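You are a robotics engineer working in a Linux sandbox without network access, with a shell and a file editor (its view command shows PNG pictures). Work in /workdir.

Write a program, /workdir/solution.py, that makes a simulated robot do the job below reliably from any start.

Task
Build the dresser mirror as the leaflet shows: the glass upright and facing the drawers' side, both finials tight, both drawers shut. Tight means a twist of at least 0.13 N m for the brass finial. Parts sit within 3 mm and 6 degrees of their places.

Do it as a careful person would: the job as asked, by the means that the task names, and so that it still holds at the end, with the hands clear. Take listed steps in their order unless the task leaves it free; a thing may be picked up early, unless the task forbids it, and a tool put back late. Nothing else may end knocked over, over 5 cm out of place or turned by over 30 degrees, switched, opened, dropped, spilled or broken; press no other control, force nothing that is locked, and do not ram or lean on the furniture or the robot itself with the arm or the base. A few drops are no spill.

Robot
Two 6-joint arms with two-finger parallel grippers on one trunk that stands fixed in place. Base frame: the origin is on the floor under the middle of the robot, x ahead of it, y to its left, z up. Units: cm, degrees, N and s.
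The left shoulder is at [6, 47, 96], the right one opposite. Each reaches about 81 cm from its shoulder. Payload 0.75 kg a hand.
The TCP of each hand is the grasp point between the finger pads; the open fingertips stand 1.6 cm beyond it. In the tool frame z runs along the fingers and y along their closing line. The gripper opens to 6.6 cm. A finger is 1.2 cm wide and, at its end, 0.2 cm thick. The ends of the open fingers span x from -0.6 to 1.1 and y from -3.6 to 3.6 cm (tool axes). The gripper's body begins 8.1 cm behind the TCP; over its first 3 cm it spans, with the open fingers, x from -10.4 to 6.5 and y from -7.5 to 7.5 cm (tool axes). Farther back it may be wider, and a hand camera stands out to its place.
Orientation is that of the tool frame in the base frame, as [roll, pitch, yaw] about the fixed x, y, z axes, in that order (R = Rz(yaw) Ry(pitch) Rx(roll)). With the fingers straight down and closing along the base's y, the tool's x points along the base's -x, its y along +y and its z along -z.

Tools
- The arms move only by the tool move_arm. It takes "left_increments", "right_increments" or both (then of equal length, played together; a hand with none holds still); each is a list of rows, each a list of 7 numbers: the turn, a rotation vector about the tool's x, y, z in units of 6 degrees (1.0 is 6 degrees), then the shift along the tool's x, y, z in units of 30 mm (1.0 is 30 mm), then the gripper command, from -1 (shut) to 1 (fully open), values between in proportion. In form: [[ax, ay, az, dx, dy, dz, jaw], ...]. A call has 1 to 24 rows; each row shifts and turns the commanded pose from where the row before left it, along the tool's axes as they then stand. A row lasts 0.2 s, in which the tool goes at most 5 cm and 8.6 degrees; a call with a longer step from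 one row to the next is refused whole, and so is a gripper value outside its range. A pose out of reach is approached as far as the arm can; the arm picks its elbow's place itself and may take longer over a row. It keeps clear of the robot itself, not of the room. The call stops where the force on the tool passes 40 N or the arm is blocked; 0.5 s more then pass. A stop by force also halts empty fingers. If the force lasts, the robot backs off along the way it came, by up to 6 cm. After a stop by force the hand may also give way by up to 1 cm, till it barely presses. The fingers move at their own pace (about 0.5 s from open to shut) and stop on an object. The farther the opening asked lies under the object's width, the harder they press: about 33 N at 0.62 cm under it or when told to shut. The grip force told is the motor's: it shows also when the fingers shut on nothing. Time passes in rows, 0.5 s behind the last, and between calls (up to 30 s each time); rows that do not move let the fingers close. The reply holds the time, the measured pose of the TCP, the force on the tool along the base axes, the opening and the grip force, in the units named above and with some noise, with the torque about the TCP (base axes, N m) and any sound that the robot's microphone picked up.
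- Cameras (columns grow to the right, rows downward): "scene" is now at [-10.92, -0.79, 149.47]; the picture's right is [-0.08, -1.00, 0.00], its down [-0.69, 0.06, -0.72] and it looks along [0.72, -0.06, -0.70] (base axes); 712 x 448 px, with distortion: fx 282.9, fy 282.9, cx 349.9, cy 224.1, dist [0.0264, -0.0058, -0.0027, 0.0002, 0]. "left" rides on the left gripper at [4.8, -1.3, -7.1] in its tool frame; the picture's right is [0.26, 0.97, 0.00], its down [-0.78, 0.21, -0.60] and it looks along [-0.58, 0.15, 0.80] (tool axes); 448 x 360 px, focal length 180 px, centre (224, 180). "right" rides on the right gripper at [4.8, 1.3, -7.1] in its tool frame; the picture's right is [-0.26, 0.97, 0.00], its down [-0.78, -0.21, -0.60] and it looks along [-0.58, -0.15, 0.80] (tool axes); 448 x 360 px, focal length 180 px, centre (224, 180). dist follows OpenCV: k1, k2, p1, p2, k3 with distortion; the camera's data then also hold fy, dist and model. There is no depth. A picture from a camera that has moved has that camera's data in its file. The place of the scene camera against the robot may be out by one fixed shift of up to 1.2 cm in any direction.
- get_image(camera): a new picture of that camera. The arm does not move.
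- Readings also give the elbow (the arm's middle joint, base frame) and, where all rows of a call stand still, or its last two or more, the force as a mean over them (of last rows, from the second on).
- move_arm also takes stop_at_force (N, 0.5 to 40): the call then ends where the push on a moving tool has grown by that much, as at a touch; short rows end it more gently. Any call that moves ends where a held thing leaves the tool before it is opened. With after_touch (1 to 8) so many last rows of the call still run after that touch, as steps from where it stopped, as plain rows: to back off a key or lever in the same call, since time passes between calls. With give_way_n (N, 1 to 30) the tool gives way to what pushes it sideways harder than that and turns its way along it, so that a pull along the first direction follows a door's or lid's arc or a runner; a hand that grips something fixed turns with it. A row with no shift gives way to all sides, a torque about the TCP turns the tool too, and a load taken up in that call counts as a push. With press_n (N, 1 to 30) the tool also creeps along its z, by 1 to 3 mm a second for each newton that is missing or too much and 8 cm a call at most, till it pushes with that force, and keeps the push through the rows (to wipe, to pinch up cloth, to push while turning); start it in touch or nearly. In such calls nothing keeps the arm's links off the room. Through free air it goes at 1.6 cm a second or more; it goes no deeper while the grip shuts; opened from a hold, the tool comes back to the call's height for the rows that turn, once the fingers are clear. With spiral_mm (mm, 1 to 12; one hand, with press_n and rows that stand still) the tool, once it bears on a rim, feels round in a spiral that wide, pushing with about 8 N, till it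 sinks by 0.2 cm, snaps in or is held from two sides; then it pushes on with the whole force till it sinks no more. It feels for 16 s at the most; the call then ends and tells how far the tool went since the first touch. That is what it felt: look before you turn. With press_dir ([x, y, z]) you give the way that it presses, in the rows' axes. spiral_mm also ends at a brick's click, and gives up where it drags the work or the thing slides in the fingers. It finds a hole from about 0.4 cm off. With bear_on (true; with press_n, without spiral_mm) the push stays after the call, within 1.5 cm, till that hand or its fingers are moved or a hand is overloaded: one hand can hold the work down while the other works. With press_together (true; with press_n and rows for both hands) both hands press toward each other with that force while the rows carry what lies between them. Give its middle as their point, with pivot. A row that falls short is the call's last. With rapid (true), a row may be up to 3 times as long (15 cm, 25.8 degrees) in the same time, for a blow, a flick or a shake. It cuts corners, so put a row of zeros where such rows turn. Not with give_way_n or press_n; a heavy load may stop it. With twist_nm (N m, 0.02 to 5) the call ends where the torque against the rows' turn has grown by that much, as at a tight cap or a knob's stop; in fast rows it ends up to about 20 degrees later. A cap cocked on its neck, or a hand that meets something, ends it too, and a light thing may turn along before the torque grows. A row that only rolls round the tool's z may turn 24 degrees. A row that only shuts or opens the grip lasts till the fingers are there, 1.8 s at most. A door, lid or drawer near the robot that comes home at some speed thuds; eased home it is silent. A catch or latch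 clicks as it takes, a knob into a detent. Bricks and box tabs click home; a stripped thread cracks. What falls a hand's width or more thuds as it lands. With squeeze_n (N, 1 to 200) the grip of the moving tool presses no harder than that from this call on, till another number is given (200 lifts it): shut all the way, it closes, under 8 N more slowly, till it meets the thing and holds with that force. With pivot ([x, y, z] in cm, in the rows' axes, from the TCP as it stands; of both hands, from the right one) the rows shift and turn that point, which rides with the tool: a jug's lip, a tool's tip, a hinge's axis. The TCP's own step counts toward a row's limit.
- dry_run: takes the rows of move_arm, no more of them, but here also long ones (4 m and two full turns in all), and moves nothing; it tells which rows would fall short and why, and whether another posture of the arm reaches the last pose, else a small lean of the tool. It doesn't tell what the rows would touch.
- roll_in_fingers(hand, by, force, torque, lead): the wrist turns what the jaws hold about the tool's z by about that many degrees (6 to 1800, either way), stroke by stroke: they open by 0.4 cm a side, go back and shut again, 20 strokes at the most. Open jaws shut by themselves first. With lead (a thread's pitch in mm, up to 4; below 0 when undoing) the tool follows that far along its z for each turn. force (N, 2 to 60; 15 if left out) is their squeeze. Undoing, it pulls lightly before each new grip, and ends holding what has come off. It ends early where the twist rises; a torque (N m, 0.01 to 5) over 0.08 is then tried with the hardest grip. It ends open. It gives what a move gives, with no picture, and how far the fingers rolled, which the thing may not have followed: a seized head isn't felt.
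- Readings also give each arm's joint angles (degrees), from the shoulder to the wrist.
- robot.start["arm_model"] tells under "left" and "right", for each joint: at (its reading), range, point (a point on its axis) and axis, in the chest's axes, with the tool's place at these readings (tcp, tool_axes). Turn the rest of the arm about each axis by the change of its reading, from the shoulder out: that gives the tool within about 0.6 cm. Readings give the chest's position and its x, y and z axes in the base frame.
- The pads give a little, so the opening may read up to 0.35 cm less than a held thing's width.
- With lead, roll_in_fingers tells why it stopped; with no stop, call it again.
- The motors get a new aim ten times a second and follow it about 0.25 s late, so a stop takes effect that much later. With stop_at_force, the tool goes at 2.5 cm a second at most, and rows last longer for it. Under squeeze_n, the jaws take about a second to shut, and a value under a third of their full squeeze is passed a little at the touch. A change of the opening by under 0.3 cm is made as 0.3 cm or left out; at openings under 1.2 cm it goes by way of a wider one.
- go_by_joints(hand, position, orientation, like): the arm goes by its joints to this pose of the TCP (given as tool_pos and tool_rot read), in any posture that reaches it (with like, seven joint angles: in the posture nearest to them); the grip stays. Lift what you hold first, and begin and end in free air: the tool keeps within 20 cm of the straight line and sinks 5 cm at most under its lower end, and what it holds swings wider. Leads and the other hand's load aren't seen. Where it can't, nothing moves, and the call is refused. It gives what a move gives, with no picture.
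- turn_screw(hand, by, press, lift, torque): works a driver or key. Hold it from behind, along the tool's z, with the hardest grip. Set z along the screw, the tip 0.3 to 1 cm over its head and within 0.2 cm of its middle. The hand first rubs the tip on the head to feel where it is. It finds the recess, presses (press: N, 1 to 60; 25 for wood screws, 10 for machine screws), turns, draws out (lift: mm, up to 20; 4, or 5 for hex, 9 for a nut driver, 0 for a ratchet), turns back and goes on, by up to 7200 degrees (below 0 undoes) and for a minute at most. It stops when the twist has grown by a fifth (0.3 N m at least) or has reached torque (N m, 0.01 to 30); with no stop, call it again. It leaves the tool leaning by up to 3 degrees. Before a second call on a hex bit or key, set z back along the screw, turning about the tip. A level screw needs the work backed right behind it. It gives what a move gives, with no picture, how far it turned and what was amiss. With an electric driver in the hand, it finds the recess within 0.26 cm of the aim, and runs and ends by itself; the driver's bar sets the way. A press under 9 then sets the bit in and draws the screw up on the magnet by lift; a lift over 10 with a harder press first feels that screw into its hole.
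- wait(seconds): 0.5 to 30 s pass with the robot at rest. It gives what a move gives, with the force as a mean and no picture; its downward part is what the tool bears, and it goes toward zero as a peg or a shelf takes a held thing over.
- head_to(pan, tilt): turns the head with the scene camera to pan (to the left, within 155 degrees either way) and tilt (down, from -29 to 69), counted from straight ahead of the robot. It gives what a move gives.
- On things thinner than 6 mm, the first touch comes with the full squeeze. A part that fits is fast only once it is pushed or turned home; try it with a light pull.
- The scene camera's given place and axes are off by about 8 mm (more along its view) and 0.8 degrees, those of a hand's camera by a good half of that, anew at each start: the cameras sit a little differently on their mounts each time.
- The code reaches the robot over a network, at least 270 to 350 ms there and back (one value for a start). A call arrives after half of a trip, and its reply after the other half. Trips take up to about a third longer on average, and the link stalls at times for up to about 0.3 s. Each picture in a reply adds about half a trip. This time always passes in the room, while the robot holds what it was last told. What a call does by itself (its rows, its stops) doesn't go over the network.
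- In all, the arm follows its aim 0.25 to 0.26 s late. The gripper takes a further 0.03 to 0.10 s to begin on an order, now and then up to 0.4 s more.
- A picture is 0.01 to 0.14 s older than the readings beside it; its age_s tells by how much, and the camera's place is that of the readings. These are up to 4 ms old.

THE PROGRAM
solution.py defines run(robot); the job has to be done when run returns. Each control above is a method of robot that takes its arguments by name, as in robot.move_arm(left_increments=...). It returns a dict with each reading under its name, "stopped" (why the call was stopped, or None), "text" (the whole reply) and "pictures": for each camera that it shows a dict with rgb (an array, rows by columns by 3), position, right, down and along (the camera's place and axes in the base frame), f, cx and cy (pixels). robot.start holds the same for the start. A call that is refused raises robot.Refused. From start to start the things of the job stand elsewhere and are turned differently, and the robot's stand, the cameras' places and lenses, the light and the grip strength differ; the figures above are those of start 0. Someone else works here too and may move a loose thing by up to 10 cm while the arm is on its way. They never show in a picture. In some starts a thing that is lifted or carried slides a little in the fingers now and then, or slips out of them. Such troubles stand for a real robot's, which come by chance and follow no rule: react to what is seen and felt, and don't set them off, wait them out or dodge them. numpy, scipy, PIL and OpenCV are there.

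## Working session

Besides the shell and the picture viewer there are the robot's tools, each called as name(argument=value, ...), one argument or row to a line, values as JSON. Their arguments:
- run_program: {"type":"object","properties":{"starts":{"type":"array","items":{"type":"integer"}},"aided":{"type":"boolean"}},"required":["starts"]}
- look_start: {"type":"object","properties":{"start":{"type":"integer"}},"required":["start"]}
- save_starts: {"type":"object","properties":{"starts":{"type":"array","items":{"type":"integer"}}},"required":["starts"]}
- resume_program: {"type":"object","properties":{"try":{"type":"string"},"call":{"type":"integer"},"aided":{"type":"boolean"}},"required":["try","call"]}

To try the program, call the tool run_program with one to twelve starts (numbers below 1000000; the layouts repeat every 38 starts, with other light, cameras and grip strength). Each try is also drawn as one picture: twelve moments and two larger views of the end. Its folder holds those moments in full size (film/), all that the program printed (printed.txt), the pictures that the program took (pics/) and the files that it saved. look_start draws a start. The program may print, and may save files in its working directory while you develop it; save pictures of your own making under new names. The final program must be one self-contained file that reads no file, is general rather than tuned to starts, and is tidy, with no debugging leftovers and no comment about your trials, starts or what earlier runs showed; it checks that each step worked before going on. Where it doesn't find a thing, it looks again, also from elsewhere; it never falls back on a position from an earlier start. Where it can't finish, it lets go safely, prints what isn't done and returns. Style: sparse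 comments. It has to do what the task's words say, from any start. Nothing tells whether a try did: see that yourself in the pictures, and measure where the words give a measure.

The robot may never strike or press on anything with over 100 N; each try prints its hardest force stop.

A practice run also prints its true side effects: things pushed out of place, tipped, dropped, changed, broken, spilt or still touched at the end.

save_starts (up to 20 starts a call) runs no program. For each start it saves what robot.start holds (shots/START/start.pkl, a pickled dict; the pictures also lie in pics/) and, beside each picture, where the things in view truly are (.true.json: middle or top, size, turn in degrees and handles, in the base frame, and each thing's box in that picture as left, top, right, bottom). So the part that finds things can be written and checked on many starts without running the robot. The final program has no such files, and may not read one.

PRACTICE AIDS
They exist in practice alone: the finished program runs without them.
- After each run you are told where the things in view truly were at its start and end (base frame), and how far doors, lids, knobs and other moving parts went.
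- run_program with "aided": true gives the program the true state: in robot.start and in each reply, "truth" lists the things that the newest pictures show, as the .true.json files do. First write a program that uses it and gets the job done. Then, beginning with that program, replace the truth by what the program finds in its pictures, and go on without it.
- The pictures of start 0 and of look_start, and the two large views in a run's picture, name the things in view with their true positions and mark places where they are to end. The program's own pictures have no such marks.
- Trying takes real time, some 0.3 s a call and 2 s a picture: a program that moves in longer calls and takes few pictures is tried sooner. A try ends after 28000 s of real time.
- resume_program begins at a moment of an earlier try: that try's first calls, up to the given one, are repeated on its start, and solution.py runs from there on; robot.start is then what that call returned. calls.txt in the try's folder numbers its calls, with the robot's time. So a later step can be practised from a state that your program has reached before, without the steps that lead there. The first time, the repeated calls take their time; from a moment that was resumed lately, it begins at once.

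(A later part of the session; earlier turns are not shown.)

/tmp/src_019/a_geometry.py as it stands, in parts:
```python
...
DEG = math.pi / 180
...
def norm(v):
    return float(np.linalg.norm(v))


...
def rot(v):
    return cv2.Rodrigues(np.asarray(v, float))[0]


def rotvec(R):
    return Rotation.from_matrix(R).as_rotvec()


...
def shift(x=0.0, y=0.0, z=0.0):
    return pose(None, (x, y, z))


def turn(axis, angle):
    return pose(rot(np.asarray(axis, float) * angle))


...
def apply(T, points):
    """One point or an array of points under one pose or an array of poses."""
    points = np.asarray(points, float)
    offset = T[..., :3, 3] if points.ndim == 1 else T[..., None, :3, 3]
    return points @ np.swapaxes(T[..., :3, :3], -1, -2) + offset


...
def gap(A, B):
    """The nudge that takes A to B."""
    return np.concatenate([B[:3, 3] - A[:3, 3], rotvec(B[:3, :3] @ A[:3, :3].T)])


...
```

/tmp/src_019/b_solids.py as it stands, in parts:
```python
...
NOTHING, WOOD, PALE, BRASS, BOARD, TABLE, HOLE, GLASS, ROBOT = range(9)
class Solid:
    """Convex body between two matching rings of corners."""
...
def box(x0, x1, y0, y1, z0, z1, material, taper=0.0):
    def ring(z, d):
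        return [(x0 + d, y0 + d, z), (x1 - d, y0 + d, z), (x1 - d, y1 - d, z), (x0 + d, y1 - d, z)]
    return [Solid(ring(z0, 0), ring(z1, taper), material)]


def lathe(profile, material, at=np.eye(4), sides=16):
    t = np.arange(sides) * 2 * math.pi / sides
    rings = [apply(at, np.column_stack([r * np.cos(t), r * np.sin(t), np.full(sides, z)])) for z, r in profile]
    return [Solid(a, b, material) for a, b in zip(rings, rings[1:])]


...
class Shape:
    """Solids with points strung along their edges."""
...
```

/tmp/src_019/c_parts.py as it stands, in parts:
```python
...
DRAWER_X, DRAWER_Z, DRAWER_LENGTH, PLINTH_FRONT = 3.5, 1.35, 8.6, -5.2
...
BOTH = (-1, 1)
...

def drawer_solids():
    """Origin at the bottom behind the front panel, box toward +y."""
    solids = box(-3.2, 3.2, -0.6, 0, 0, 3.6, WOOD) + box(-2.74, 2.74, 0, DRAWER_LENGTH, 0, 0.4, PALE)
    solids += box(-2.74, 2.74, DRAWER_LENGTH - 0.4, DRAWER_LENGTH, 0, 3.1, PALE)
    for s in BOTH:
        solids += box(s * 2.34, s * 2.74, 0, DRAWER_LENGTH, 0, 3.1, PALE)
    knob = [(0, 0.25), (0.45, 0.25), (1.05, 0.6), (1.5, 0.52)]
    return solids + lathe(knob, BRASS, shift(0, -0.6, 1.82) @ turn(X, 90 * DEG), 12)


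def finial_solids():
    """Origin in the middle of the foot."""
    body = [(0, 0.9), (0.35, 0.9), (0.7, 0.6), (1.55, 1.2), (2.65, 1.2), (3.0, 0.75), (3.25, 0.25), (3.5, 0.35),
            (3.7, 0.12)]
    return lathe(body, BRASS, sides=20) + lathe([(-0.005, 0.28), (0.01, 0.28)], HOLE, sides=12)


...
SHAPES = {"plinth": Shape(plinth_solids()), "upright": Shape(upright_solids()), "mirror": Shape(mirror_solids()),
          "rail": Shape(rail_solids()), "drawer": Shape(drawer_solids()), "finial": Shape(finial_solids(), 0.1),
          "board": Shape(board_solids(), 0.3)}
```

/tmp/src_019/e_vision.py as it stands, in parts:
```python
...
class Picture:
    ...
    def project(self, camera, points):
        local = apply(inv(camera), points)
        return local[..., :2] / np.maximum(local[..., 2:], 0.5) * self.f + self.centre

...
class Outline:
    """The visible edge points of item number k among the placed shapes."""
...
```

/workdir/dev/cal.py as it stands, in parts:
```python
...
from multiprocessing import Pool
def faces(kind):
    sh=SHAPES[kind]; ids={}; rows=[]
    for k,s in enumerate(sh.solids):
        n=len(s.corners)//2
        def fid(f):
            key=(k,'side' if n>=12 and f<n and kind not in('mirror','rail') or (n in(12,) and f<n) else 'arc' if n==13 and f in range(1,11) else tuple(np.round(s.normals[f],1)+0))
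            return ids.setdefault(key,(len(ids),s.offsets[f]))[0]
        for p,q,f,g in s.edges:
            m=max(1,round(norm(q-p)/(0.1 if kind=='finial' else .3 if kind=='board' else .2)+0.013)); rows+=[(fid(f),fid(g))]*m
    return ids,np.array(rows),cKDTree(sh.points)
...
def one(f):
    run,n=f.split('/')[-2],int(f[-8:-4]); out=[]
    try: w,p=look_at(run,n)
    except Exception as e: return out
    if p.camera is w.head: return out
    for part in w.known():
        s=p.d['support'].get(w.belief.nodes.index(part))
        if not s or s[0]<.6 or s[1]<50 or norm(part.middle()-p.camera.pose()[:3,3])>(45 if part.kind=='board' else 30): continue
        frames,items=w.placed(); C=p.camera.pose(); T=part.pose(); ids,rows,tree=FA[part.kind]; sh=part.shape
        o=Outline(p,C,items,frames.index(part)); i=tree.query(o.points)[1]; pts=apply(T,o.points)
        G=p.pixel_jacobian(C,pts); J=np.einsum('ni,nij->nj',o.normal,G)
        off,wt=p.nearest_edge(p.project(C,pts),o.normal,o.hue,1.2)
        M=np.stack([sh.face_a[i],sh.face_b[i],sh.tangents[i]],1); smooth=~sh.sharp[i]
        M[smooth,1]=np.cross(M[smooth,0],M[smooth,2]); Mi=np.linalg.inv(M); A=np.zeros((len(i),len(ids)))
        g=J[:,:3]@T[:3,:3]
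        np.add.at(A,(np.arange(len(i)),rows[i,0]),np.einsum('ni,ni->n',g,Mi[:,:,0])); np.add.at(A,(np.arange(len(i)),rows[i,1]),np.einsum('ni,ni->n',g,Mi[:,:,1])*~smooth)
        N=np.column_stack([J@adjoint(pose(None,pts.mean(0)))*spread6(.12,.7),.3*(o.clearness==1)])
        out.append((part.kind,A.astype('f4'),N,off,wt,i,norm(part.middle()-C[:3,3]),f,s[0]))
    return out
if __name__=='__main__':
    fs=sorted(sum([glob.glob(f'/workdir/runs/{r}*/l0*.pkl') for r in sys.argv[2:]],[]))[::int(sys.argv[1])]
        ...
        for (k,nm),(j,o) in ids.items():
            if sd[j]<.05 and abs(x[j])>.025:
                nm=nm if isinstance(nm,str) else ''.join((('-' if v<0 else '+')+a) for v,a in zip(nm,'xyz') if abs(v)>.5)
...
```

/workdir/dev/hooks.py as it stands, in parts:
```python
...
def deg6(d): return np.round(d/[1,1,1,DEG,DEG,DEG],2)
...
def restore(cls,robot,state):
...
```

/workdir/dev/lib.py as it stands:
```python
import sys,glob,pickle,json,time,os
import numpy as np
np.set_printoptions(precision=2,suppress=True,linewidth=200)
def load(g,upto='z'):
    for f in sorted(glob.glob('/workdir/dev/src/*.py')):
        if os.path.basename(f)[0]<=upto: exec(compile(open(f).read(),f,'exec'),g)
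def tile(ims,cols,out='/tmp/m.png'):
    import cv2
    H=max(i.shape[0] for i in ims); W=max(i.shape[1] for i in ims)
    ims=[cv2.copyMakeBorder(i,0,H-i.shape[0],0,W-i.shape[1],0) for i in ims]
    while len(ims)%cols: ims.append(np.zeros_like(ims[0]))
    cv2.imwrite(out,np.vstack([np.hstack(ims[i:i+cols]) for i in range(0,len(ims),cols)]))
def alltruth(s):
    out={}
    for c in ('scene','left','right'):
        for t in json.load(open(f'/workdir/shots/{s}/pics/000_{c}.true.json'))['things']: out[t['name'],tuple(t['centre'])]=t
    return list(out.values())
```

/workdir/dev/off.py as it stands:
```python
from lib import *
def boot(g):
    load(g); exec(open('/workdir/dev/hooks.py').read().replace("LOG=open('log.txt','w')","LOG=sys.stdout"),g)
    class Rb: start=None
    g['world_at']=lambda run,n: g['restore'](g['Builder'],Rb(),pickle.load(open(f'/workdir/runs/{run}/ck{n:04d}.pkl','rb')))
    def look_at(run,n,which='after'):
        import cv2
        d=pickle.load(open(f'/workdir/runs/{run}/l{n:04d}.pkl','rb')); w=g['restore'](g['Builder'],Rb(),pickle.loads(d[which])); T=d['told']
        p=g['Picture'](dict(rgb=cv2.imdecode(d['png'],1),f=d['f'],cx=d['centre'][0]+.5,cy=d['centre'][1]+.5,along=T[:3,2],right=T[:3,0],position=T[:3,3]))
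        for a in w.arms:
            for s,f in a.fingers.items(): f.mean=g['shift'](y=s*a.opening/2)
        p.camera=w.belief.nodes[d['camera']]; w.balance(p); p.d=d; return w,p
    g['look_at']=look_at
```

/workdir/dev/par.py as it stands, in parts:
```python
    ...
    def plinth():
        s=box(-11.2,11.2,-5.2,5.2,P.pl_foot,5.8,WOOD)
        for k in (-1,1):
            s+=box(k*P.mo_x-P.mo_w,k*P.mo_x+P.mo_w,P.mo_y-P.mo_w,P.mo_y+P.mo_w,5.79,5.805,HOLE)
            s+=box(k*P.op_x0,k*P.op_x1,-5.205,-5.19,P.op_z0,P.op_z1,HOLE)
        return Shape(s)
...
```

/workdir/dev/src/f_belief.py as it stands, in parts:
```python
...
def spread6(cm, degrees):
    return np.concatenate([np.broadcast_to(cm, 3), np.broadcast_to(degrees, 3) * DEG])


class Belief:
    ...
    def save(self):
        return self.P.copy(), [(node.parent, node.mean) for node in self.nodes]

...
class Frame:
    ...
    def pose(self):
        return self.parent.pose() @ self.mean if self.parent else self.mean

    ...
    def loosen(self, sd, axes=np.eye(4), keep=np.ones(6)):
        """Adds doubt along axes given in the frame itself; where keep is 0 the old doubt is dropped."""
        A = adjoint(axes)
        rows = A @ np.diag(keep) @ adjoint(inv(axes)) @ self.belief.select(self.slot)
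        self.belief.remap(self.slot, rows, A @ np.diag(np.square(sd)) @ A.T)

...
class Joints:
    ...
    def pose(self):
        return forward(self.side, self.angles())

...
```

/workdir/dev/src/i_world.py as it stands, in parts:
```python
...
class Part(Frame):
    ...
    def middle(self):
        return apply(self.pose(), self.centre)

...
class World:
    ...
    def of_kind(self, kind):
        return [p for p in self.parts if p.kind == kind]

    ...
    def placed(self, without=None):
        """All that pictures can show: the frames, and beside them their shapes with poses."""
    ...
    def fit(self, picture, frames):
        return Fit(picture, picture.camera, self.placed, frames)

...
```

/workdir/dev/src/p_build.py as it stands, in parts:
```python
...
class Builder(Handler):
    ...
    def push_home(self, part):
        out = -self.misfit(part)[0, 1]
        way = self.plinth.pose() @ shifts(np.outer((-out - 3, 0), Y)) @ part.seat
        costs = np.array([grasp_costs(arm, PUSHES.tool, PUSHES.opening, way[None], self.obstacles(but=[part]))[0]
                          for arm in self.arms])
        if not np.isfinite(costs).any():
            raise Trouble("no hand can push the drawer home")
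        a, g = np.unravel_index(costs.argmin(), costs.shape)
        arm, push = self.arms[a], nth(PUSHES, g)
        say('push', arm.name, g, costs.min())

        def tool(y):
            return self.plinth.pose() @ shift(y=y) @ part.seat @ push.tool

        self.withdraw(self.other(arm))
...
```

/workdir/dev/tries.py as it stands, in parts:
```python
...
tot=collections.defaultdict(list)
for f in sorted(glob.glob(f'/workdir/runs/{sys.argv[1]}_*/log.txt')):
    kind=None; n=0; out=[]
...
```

View /tmp/m.png

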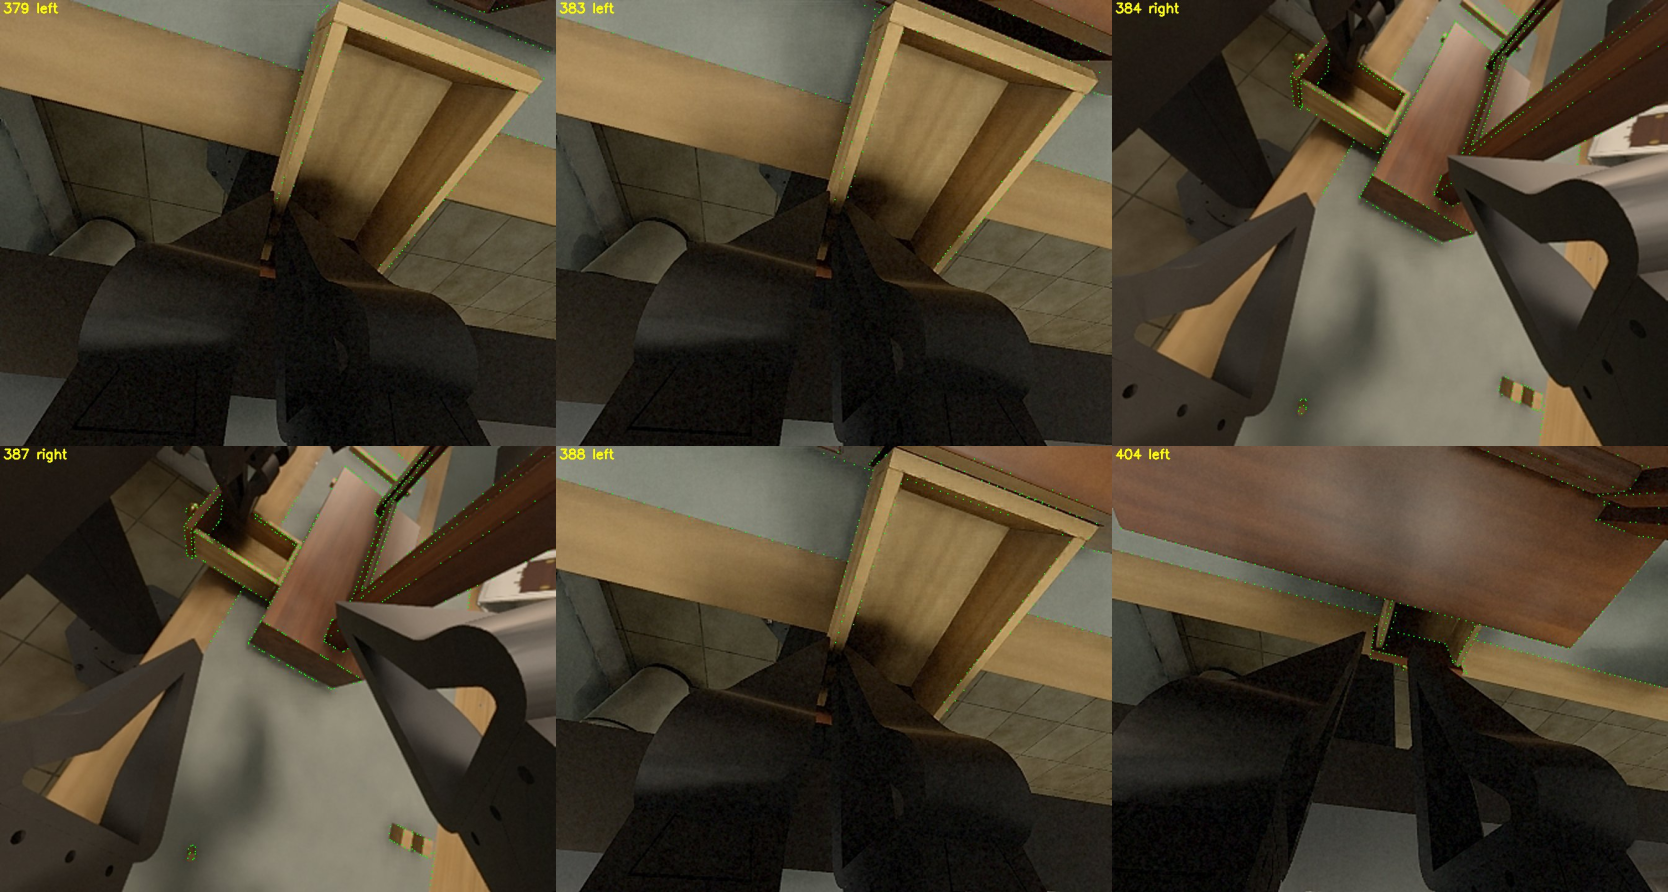

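```bash
cd /workdir/dev; export OMP_NUM_THREADS=1; cat > /tmp/z1.py <<'E'
import sys; sys.path.insert(0,'/workdir/dev')
from off import *
boot(globals())
ims=[]
for n,which in ((383,'before'),(383,'after')):
    w,p=look_at('022_start1',n,which); C=p.camera.pose(); part=[a.held for a in w.arms if a.held][0]
    k=3.4; M=np.array([[k,0,-k*200],[0,k,0.]]); im=cv2.warpAffine((255*(p.rgb[...,::-1]/255.)**.7).astype('u1'),M,(840,760),flags=cv2.INTER_CUBIC)
    frames,items=w.placed(); o=Outline(p,C,items,frames.index(part))
    for u,v in p.project(C,apply(part.pose(),o.points))@M[:,:2].T+M[:,2]: cv2.circle(im,(int(u),int(v)),1,(0,255,0),-1)
    for pt in [(x,8.2,.4) for x in np.linspace(-2.34,2.34,20)]+[(s*2.34,y,.4) for s in (1,-1) for y in np.linspace(0,8.2,30)]+[(s*2.34,8.2,z) for s in (1,-1) for z in np.linspace(.4,3.1,10)]:
        u,v=p.project(C,apply(part.pose(),pt))@M[:,:2].T+M[:,2]; cv2.circle(im,(int(u),int(v)),1,(255,0,255),-1)
    ims.append(im)
tile(ims,2)
E
python3 /tmp/z1.py
```

```text
(no output)
```

View /tmp/m.png

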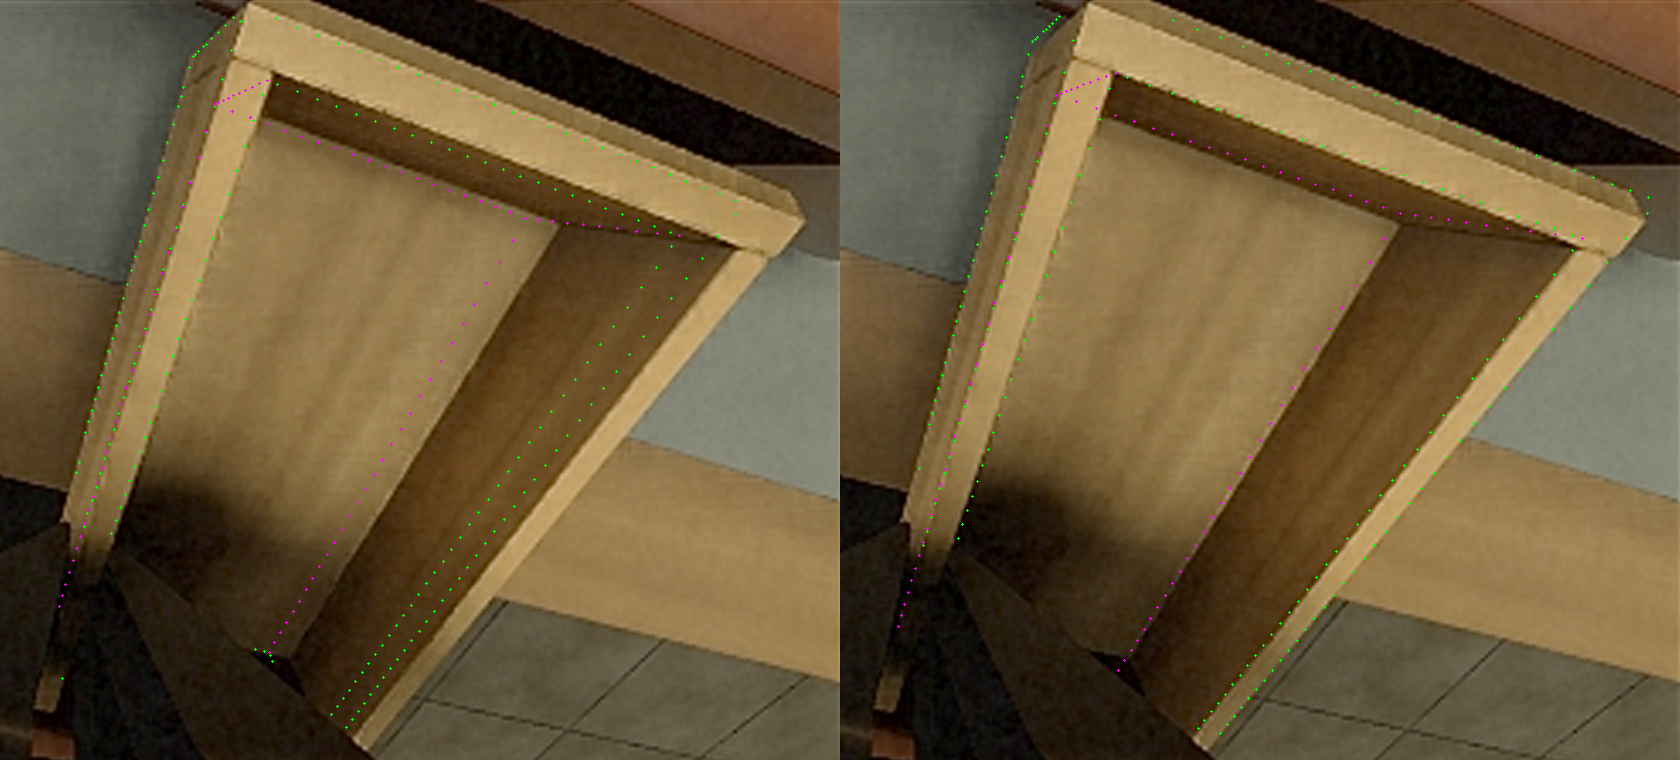

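```bash
cd /workdir/dev; export OMP_NUM_THREADS=1; cat > /tmp/z2.py <<'E'
import sys; sys.path.insert(0,'/workdir/dev')
from off import *
boot(globals())
ims=[]
run=sys.argv[1]
for n in map(int,sys.argv[2].split(',')):
    w,p=look_at(run,n); C=p.camera.pose(); part=min([q for q in w.of_kind('drawer') if q.known],key=lambda q:norm(q.middle()-C[:3,3]))
    pt=part.middle(); c=p.project(C,pt); r=6.2*p.f/norm(pt-C[:3,3]); k=400/r
    M=np.array([[k,0,400-k*c[0]],[0,k,400-k*c[1]]]); im=cv2.warpAffine((255*(p.rgb[...,::-1]/255.)**.7).astype('u1'),M,(800,800),flags=cv2.INTER_CUBIC)
    frames,items=w.placed(); o=Outline(p,C,items,frames.index(part))
    for u,v in p.project(C,apply(part.pose(),o.points))@M[:,:2].T+M[:,2]: cv2.circle(im,(int(u),int(v)),1,(0,255,0),-1)
    ims.append(im); print(n,[t for t in p.d['truth'] if 'drawer' in t['name']],pt, np.degrees(rotvec(w.plinth.pose()[:3,:3].T@part.pose()[:3,:3])))
tile(ims,2)
E
python3 /tmp/z2.py 022_start1 371,384
```

```text
371 [{'name': 'trinket drawer', 'centre': [53.8, 20.7, 76.7], 'size': [6.4, 10.7, 3.6], 'yaw': 23.0, 'tilt': 0, 'foot_top_z': [74.9, 78.5]}, {'name': 'trinket drawer', 'centre': [56.7, -56.0, 75.8], 'size': [6.4, 10.7, 3.6], 'yaw': 72.0, 'tilt': 0, 'foot_top_z': [74.0, 77.6]}] [53.91 19.91 76.5 ] [ -0.23   0.16 115.95]
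384 [{'name': 'trinket drawer', 'centre': [28.7, -1.4, 78.3], 'size': [6.4, 10.7, 3.6], 'yaw': -90.0, 'tilt': 1, 'foot_top_z': [76.5, 80.2]}, {'name': 'trinket drawer', 'centre': [56.7, -56.0, 75.8], 'size': [6.4, 10.7, 3.6], 'yaw': 72.0, 'tilt': 0, 'foot_top_z': [74.0, 77.6]}] [28.47 -1.83 78.05] [-0.05  0.11 -0.14]
```

View /tmp/m.png

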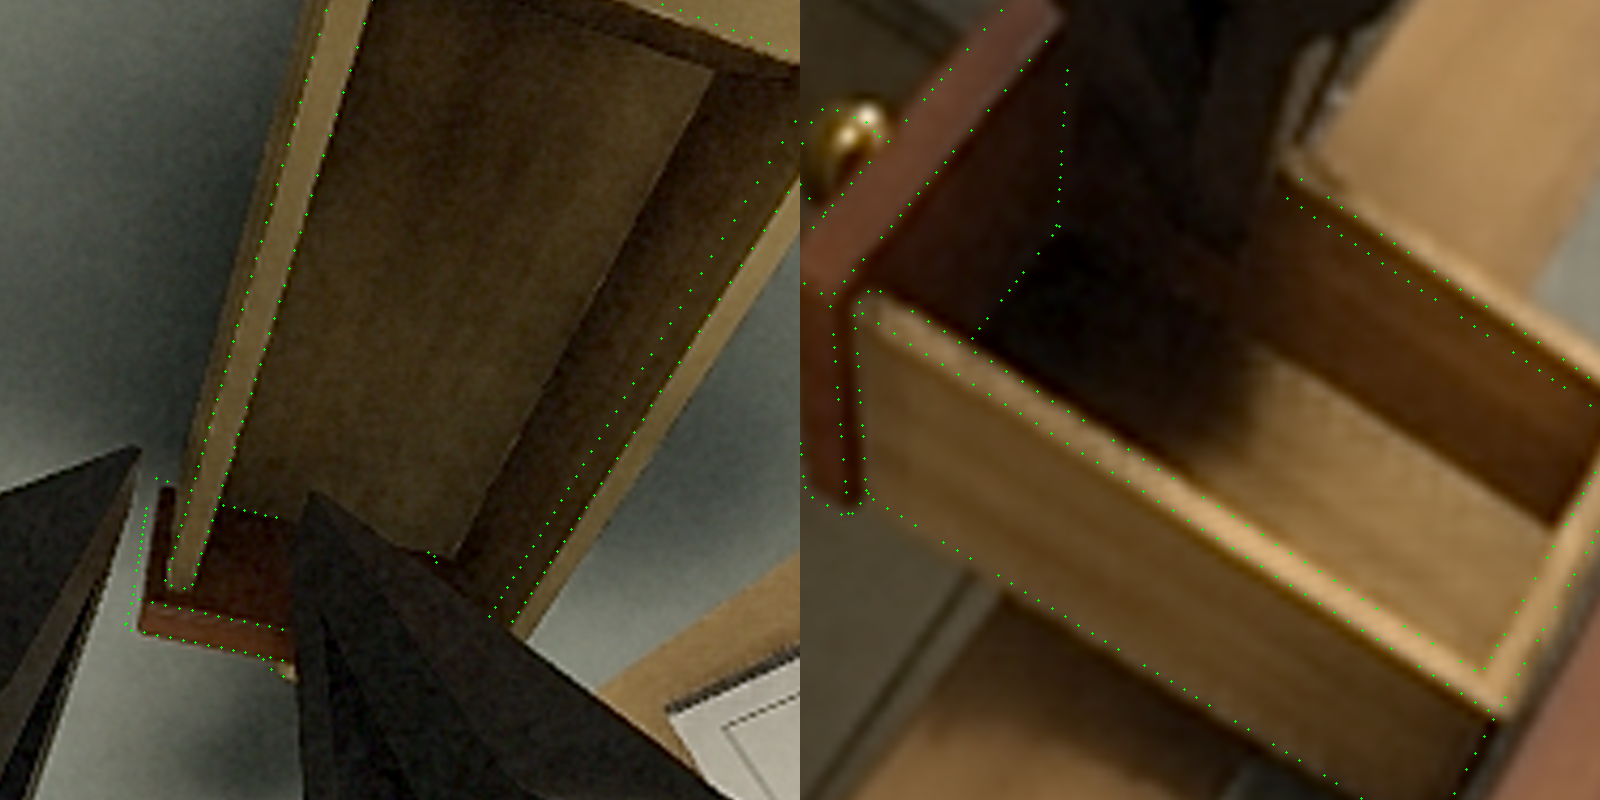

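```bash
cd /workdir/dev; export OMP_NUM_THREADS=1; cat > /tmp/dfit.py <<'E'
import sys; sys.path.insert(0,'/workdir/dev')
from off import *
boot(globals())
from multiprocessing import Pool
def solids(W=2.88,t=.4,H=3.2,b=.1,f=.5,L=8.6,tb=.7,c=.25,dW=0.):
    s=box(-3.2,3.2,-.6,0,0,3.6,WOOD)+box(-W,W,0,L-tb,b,f,PALE)
    for k in BOTH: s+=box(k*(W-t),k*W,0,L-tb,f,H,PALE)
    ring=lambda y,d:[(-W+d,y,b+d),(W-d,y,b+d),(W-d,y,H-d),(-W+d,y,H-d)]
    s+=box(-W,W,L-tb,L-c,f,H,PALE)+[Solid(ring(L-c,0),ring(L,c*.8),PALE)]
    knob = [(0, 0.25), (0.45, 0.25), (1.05, 0.6), (1.5, 0.52)]
    return s + lathe(knob, BRASS, shift(0, -0.6, 1.82) @ turn(X, 90 * DEG), 12)
def pick():
    out=[]
    for f in sorted(glob.glob('/workdir/runs/022*/l0*.pkl')):
        d=pickle.load(open(f,'rb'))
        run,n=f.split('/')[-2],int(f[-8:-4])
        if n<340: continue
        w,p=look_at(run,n)
        for k,part in enumerate(w.parts):
            s=d['support'].get(w.belief.nodes.index(part))
            if part.kind=='drawer' and s and s[1]>120 and norm(part.middle()-p.camera.pose()[:3,3])<20: out.append((run,n,k))
    return out
try: L_=pickle.load(open('/tmp/dpick.pkl','rb'))
except: L_=pick(); pickle.dump(L_,open('/tmp/dpick.pkl','wb'))
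print(len(L_)); L_=L_[::max(1,len(L_)//36)]
D=[look_at(r,n)+(k,) for r,n,k in L_]; SV=[w.belief.save() for w,p,k in D]
def score(par):
    sh=Shape(solids(**par)); tot=[]
    for (w,p,k),sv in zip(D,SV):
        w.belief.restore(sv); part=w.parts[k]; part.shape=sh; part.loosen(spread6(.25,2),shift(0,4,1.6))
        s=w.fit(p,[part]).support[part]; tot.append((s.share,s.merit))
    return np.mean(tot,0)
if __name__=='__main__':
    par=dict(W=2.88,t=.4,H=3.2,b=.1,f=.5,L=8.6,tb=.7,c=.25)
    with Pool(2) as P:
        for key,vals in [('W',(2.75,2.82,2.88,2.95)),('H',(3.1,3.2,3.3,3.4)),('b',(0,.1,.2,.3)),('f',(.3,.4,.5,.6)),('t',(.25,.3,.35,.4)),('L',(8.4,8.5,8.6,8.7)),('tb',(.5,.6,.7,.8)),('c',(.1,.2,.3,.4)),('W',(2.75,2.8,2.85,2.9)),('H',(3.15,3.2,3.25,3.3,3.35,3.4))]:
            r=P.map(score,[{**par,key:v} for v in vals]); par[key]=vals[int(np.argmax([x[1] for x in r]))]
            print(key,[(v,round(x[0],3),round(x[1],1)) for v,x in zip(vals,np.array(r).tolist())],flush=True)
    print(par)
E
time python3 /tmp/dfit.py
```

```text
48
W [(2.75, 0.772, 96.9), (2.82, 0.845, 108.4), (2.88, 0.878, 109.2), (2.95, 0.857, 106.2)]
H [(3.1, 0.854, 108.1), (3.2, 0.878, 109.2), (3.3, 0.867, 108.2), (3.4, 0.839, 104.6)]
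b [(0, 0.877, 109.1), (0.1, 0.878, 109.2), (0.2, 0.876, 109.2), (0.3, 0.869, 109.2)]
f [(0.3, 0.851, 107.0), (0.4, 0.867, 109.1), (0.5, 0.878, 109.2), (0.6, 0.86, 107.0)]
t [(0.25, 0.649, 77.5), (0.3, 0.716, 91.7), (0.35, 0.855, 103.5), (0.4, 0.878, 109.2)]
L [(8.4, 0.852, 105.2), (8.5, 0.864, 106.6), (8.6, 0.878, 109.2), (8.7, 0.876, 110.9)]
tb [(0.5, 0.887, 113.3), (0.6, 0.883, 115.0), (0.7, 0.876, 110.9), (0.8, 0.877, 109.1)]
c [(0.1, 0.878, 113.5), (0.2, 0.882, 114.2), (0.3, 0.882, 114.6), (0.4, 0.872, 113.8)]
W [(2.75, 0.771, 96.8), (2.8, 0.805, 105.2), (2.85, 0.864, 112.3), (2.9, 0.889, 115.2)]
H [(3.15, 0.878, 114.5), (3.2, 0.889, 115.2), (3.25, 0.896, 115.8), (3.3, 0.889, 115.0), (3.35, 0.867, 113.5), (3.4, 0.855, 111.6)]
{'W': 2.9, 't': 0.4, 'H': 3.25, 'b': 0.1, 'f': 0.5, 'L': 8.7, 'tb': 0.6, 'c': 0.3}
real	1m53.138s
user	3m11.784s
sys	0m13.959s
```

```bash
cd /workdir/dev; export OMP_NUM_THREADS=1; cat > /tmp/dfit2.py <<'E'
exec(open('/tmp/dfit.py').read().split("if __name__")[0])
from scipy.spatial import cKDTree
def solids(W=2.88,t=.4,H=3.22,b=.1,f=.5,L=8.6,tb=.6,c=.2,Wb=2.9,Hb=3.25,d=.2):
    s=box(-3.2,3.2,-.6,0,0,3.6,WOOD)+box(-W,W,0,L-tb,b,f,PALE)
    for k in BOTH: s+=box(k*(W-t),k*W,0,L-tb,f,H,PALE)
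    ring=lambda y,d:[(-Wb+d,y,b+d),(Wb-d,y,b+d),(Wb-d,y,Hb-d),(-Wb+d,y,Hb-d)]
    s+=box(-Wb,Wb,L-tb,L-c,f,Hb,PALE)+box(-Wb,Wb,L-tb,L-c,b,f,PALE)+[Solid(ring(L-c,0),ring(L,d),PALE)]
    knob = [(0, 0.25), (0.45, 0.25), (1.05, 0.6), (1.5, 0.52)]
    return s + lathe(knob, BRASS, shift(0, -0.6, 1.82) @ turn(X, 90 * DEG), 12)
sh=SHAPES['drawer']=Shape(solids())
src=open('/workdir/dev/cal.py').read()
src=src[src.index('def faces'):].replace("try: w,p=look_at(run,n)\n    except Exception as e: return out","w,p=look_at(run,n)")
src=src.replace("        frames,items=w.placed()","        if part.kind!='drawer': continue\n        part.shape=SHAPES['drawer']; part.loosen(spread6(.25,2),shift(0,4,1.6)); s=w.fit(p,[part]).support[part]\n        if s[0]<.75: continue\n        frames,items=w.placed()").replace("abs(x[j])>.025","1").replace("sd[j]<.05","sd[j]<.06")
sys.argv=['','1','022']; exec(src)
E
time python3 /tmp/dfit2.py
```

```text
48
== drawer 274 dil 0.00 support 0.89
 |0: -y0.60+0.04 -x3.20-0.04 -z0.00-0.10 +z3.60-0.00 +x3.20-0.06 +y0.00-0.01 |1: -y0.00-0.00 -x2.88+0.01 -z-0.10-0.00 +z0.50-0.02 +x2.88+0.01 +y8.00+0.02 |2: -y0.00-0.01 +x-2.48-0.00 -z-0.50+0.02 +z3.22-0.00 -x2.88+0.00 +y8.00+0.00 |3: -y0.00-0.01 -x-2.48-0.00 -z-0.50+0.02 +z3.22+0.00 +x2.88-0.00 +y8.00+0.02 |4: -y-8.00-0.02 -x2.90-0.02 +z3.25-0.01 +x2.90-0.01 +y8.40-0.00 |5: -y-8.00-0.01 -x2.90-0.02 -z-0.10+0.01 +x2.90-0.01 +y8.40+0.00 |6: +y-z5.87+0.02 -x+y7.99-0.02 -y-8.40+0.00 +y8.60-0.02 +x+y7.99-0.01 +y+z8.24-0.01 |7: side0.71+0.01 |8: side0.11+0.00 |9: side1.31+0.02 -y2.10-0.02
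  missing: [(3, '-x/-z', 4745, np.float64(0.93)), (4, '-y/+z', 2215, np.float64(0.85)), (4, '+y/+z', 1167, np.float64(0.74)), (1, '-y/+z', 2399, np.float64(0.89)), (2, '+x/-z', 3622, np.float64(0.94)), (6, '+y+z/-y', 926, np.float64(0.75)), (3, '-y/-x', 802, np.float64(0.81))] 66882
real	0m41.275s
user	1m14.118s
sys	0m4.432s
```

```bash
cd /workdir/dev; export OMP_NUM_THREADS=1; cat /tmp/ed.py; cat > /tmp/e1.py <<'E'
exec(open('/tmp/ed.py').read())
s=open('src/c_parts.py').read()
a=s.index('def drawer_solids'); b=s.index('def finial_solids')
s=s[:a]+'''def drawer_solids():
    """Origin at the bottom behind the front panel, box toward +y; the back is bevelled."""
    half, height, back = 2.885, 3.13, DRAWER_LENGTH - 0.2
    solids = box(-3.15, 3.15, -0.63, 0, 0, 3.5, WOOD) + box(-half, half, 0, back, 0, 0.39, PALE)
    solids += box(-half, half, back - 0.38, back, 0.39, height, PALE)
    for s in BOTH:
        solids += box(s * (half - 0.4), s * half, 0, back - 0.38, 0.39, height, PALE)
    solids.append(Solid(*[[(d - half, y, d), (half - d, y, d), (half - d, y, height - d), (d - half, y, height - d)]
                          for y, d in ((back, 0), (DRAWER_LENGTH, 0.2))], PALE))
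    knob = [(0, 0.25), (0.45, 0.25), (1.05, 0.6), (1.48, 0.52)]
    return solids + lathe(knob, BRASS, shift(0, -0.6, 1.73) @ turn(X, 90 * DEG), 12)


'''+s[b:]
open('src/c_parts.py','w').write(s)
E
python3 /tmp/e1.py; cat > /tmp/z3.py <<'E'
import sys,re; sys.path.insert(0,'/workdir/dev')
from off import *
boot(globals())
ims=[]
for run in sorted(glob.glob('/workdir/runs/022*')):
    log=open(run+'/log.txt').read(); run=run.split('/')[-1]
    if 'can push' not in log: continue
    n=int(re.findall(r'\[(\d+)\]   released',log)[-1]); w,p=look_at(run,n); part=[q for q in w.of_kind('drawer') if q.fitted][0]
    part.loosen(spread6(.25,2),shift(0,4,1.6)); s=w.fit(p,[part,w.plinth]).support[part]
    tr=[t for t in p.d['truth'] if 'drawer' in t['name'] and t['centre'][2]>77.5][0]; pl=[t for t in p.d['truth'] if 'plinth' in t['name']][0]
    print(run,n,np.round(s,2),deg6(gap(np.eye(4),part.mean)),tr['foot_top_z'],tr['centre'][2],tr['tilt'],np.round(rot(-Z*pl['yaw']*DEG)@(np.array(tr['centre'])-pl['centre']),2))
    C=p.camera.pose();pt=apply(w.plinth.pose(),(0,-5.2,3)); c=p.project(C,pt); r=8*p.f/norm(pt-C[:3,3]); k=280/r
    M=np.array([[k,0,280-k*c[0]],[0,k,280-k*c[1]]]); im=cv2.warpAffine((255*(p.rgb[...,::-1]/255.)**.6).astype('u1'),M,(560,560),flags=cv2.INTER_CUBIC)
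    frames,items=w.placed()
    for q in (part,w.plinth):
      o=Outline(p,C,items,frames.index(q))
      for u,v in p.project(C,apply(q.pose(),o.points))@M[:,:2].T+M[:,2]: cv2.circle(im,(int(u),int(v)),1,(0,255,0),-1)
    ims.append(im)
tile(ims[:6],3)
E
python3 /tmp/z3.py
```

```text
import re
def sub(f,a,b,n=1):
    p='/workdir/dev/src/'+f if not f.startswith('/') else f; s=open(p).read()
    assert s.count(a)>=1,(f,a[:60]); assert n==0 or s.count(a)==n,(f,a[:60],s.count(a)); open(p,'w').write(s.replace(a,b))
def between(f,a,b,new):
    p='/workdir/dev/src/'+f; s=open(p).read(); i=s.index(a); j=s.index(b,i) if b else len(s); open(p,'w').write(s[:i]+new+s[j:])
022_start0 494 [  0.93 133.7   45.56] [ 3.39 -9.51  1.36  1.38  0.13 -0.8 ] [76.1, 80.0] 78.1 2 [ 3.45 -6.3   0.3 ]
022_start1 405 [  0.86 141.6   62.37] [ 3.56 -8.67  1.42  2.34 -0.29 -0.09] [76.2, 80.0] 78.1 1 [ 3.4 -5.5  0.3]
022_start13 435 [  0.87 143.2   47.56] [ 3.39 -9.49  1.35  1.29 -0.14 -0.67] [76.1, 80.0] 78.1 2 [ 3.44 -6.16  0.3 ]
022_start2 461 [  0.76 110.3   43.55] [-3.42 -9.3   1.19  0.91 -1.07  1.16] [76.1, 80.0] 78.1 2 [-3.4  -5.94  0.3 ]
022_start20 522 [  0.95 117.6   72.55] [-3.54 -9.18  1.26  0.76 -1.13  0.65] [76.1, 80.0] 78.1 2 [-3.52 -5.82  0.3 ]
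022_start3 426 [  0.94 111.9   46.17] [ 3.2  -9.75  1.34  0.03  1.93 -0.78] [76.1, 80.0] 78.1 2 [ 3.43 -6.48  0.3 ]
022_start31 588 [  0.86 110.7   44.43] [-3.34 -9.26  1.27  1.04 -0.64  1.01] [76.1, 80.0] 78.1 2 [-3.51 -6.04  0.3 ]
022_start4 479 [  0.81 146.6   61.02] [ 3.49 -8.75  1.22  2.53  0.   -0.16] [76.2, 80.0] 78.1 1 [ 3.49 -5.48  0.3 ]
022_start7 522 [  0.81 119.3   49.95] [-3.41 -9.31  1.22  0.67 -1.22  1.52] [76.1, 80.0] 78.1 2 [-3.54 -6.01  0.3 ]
```

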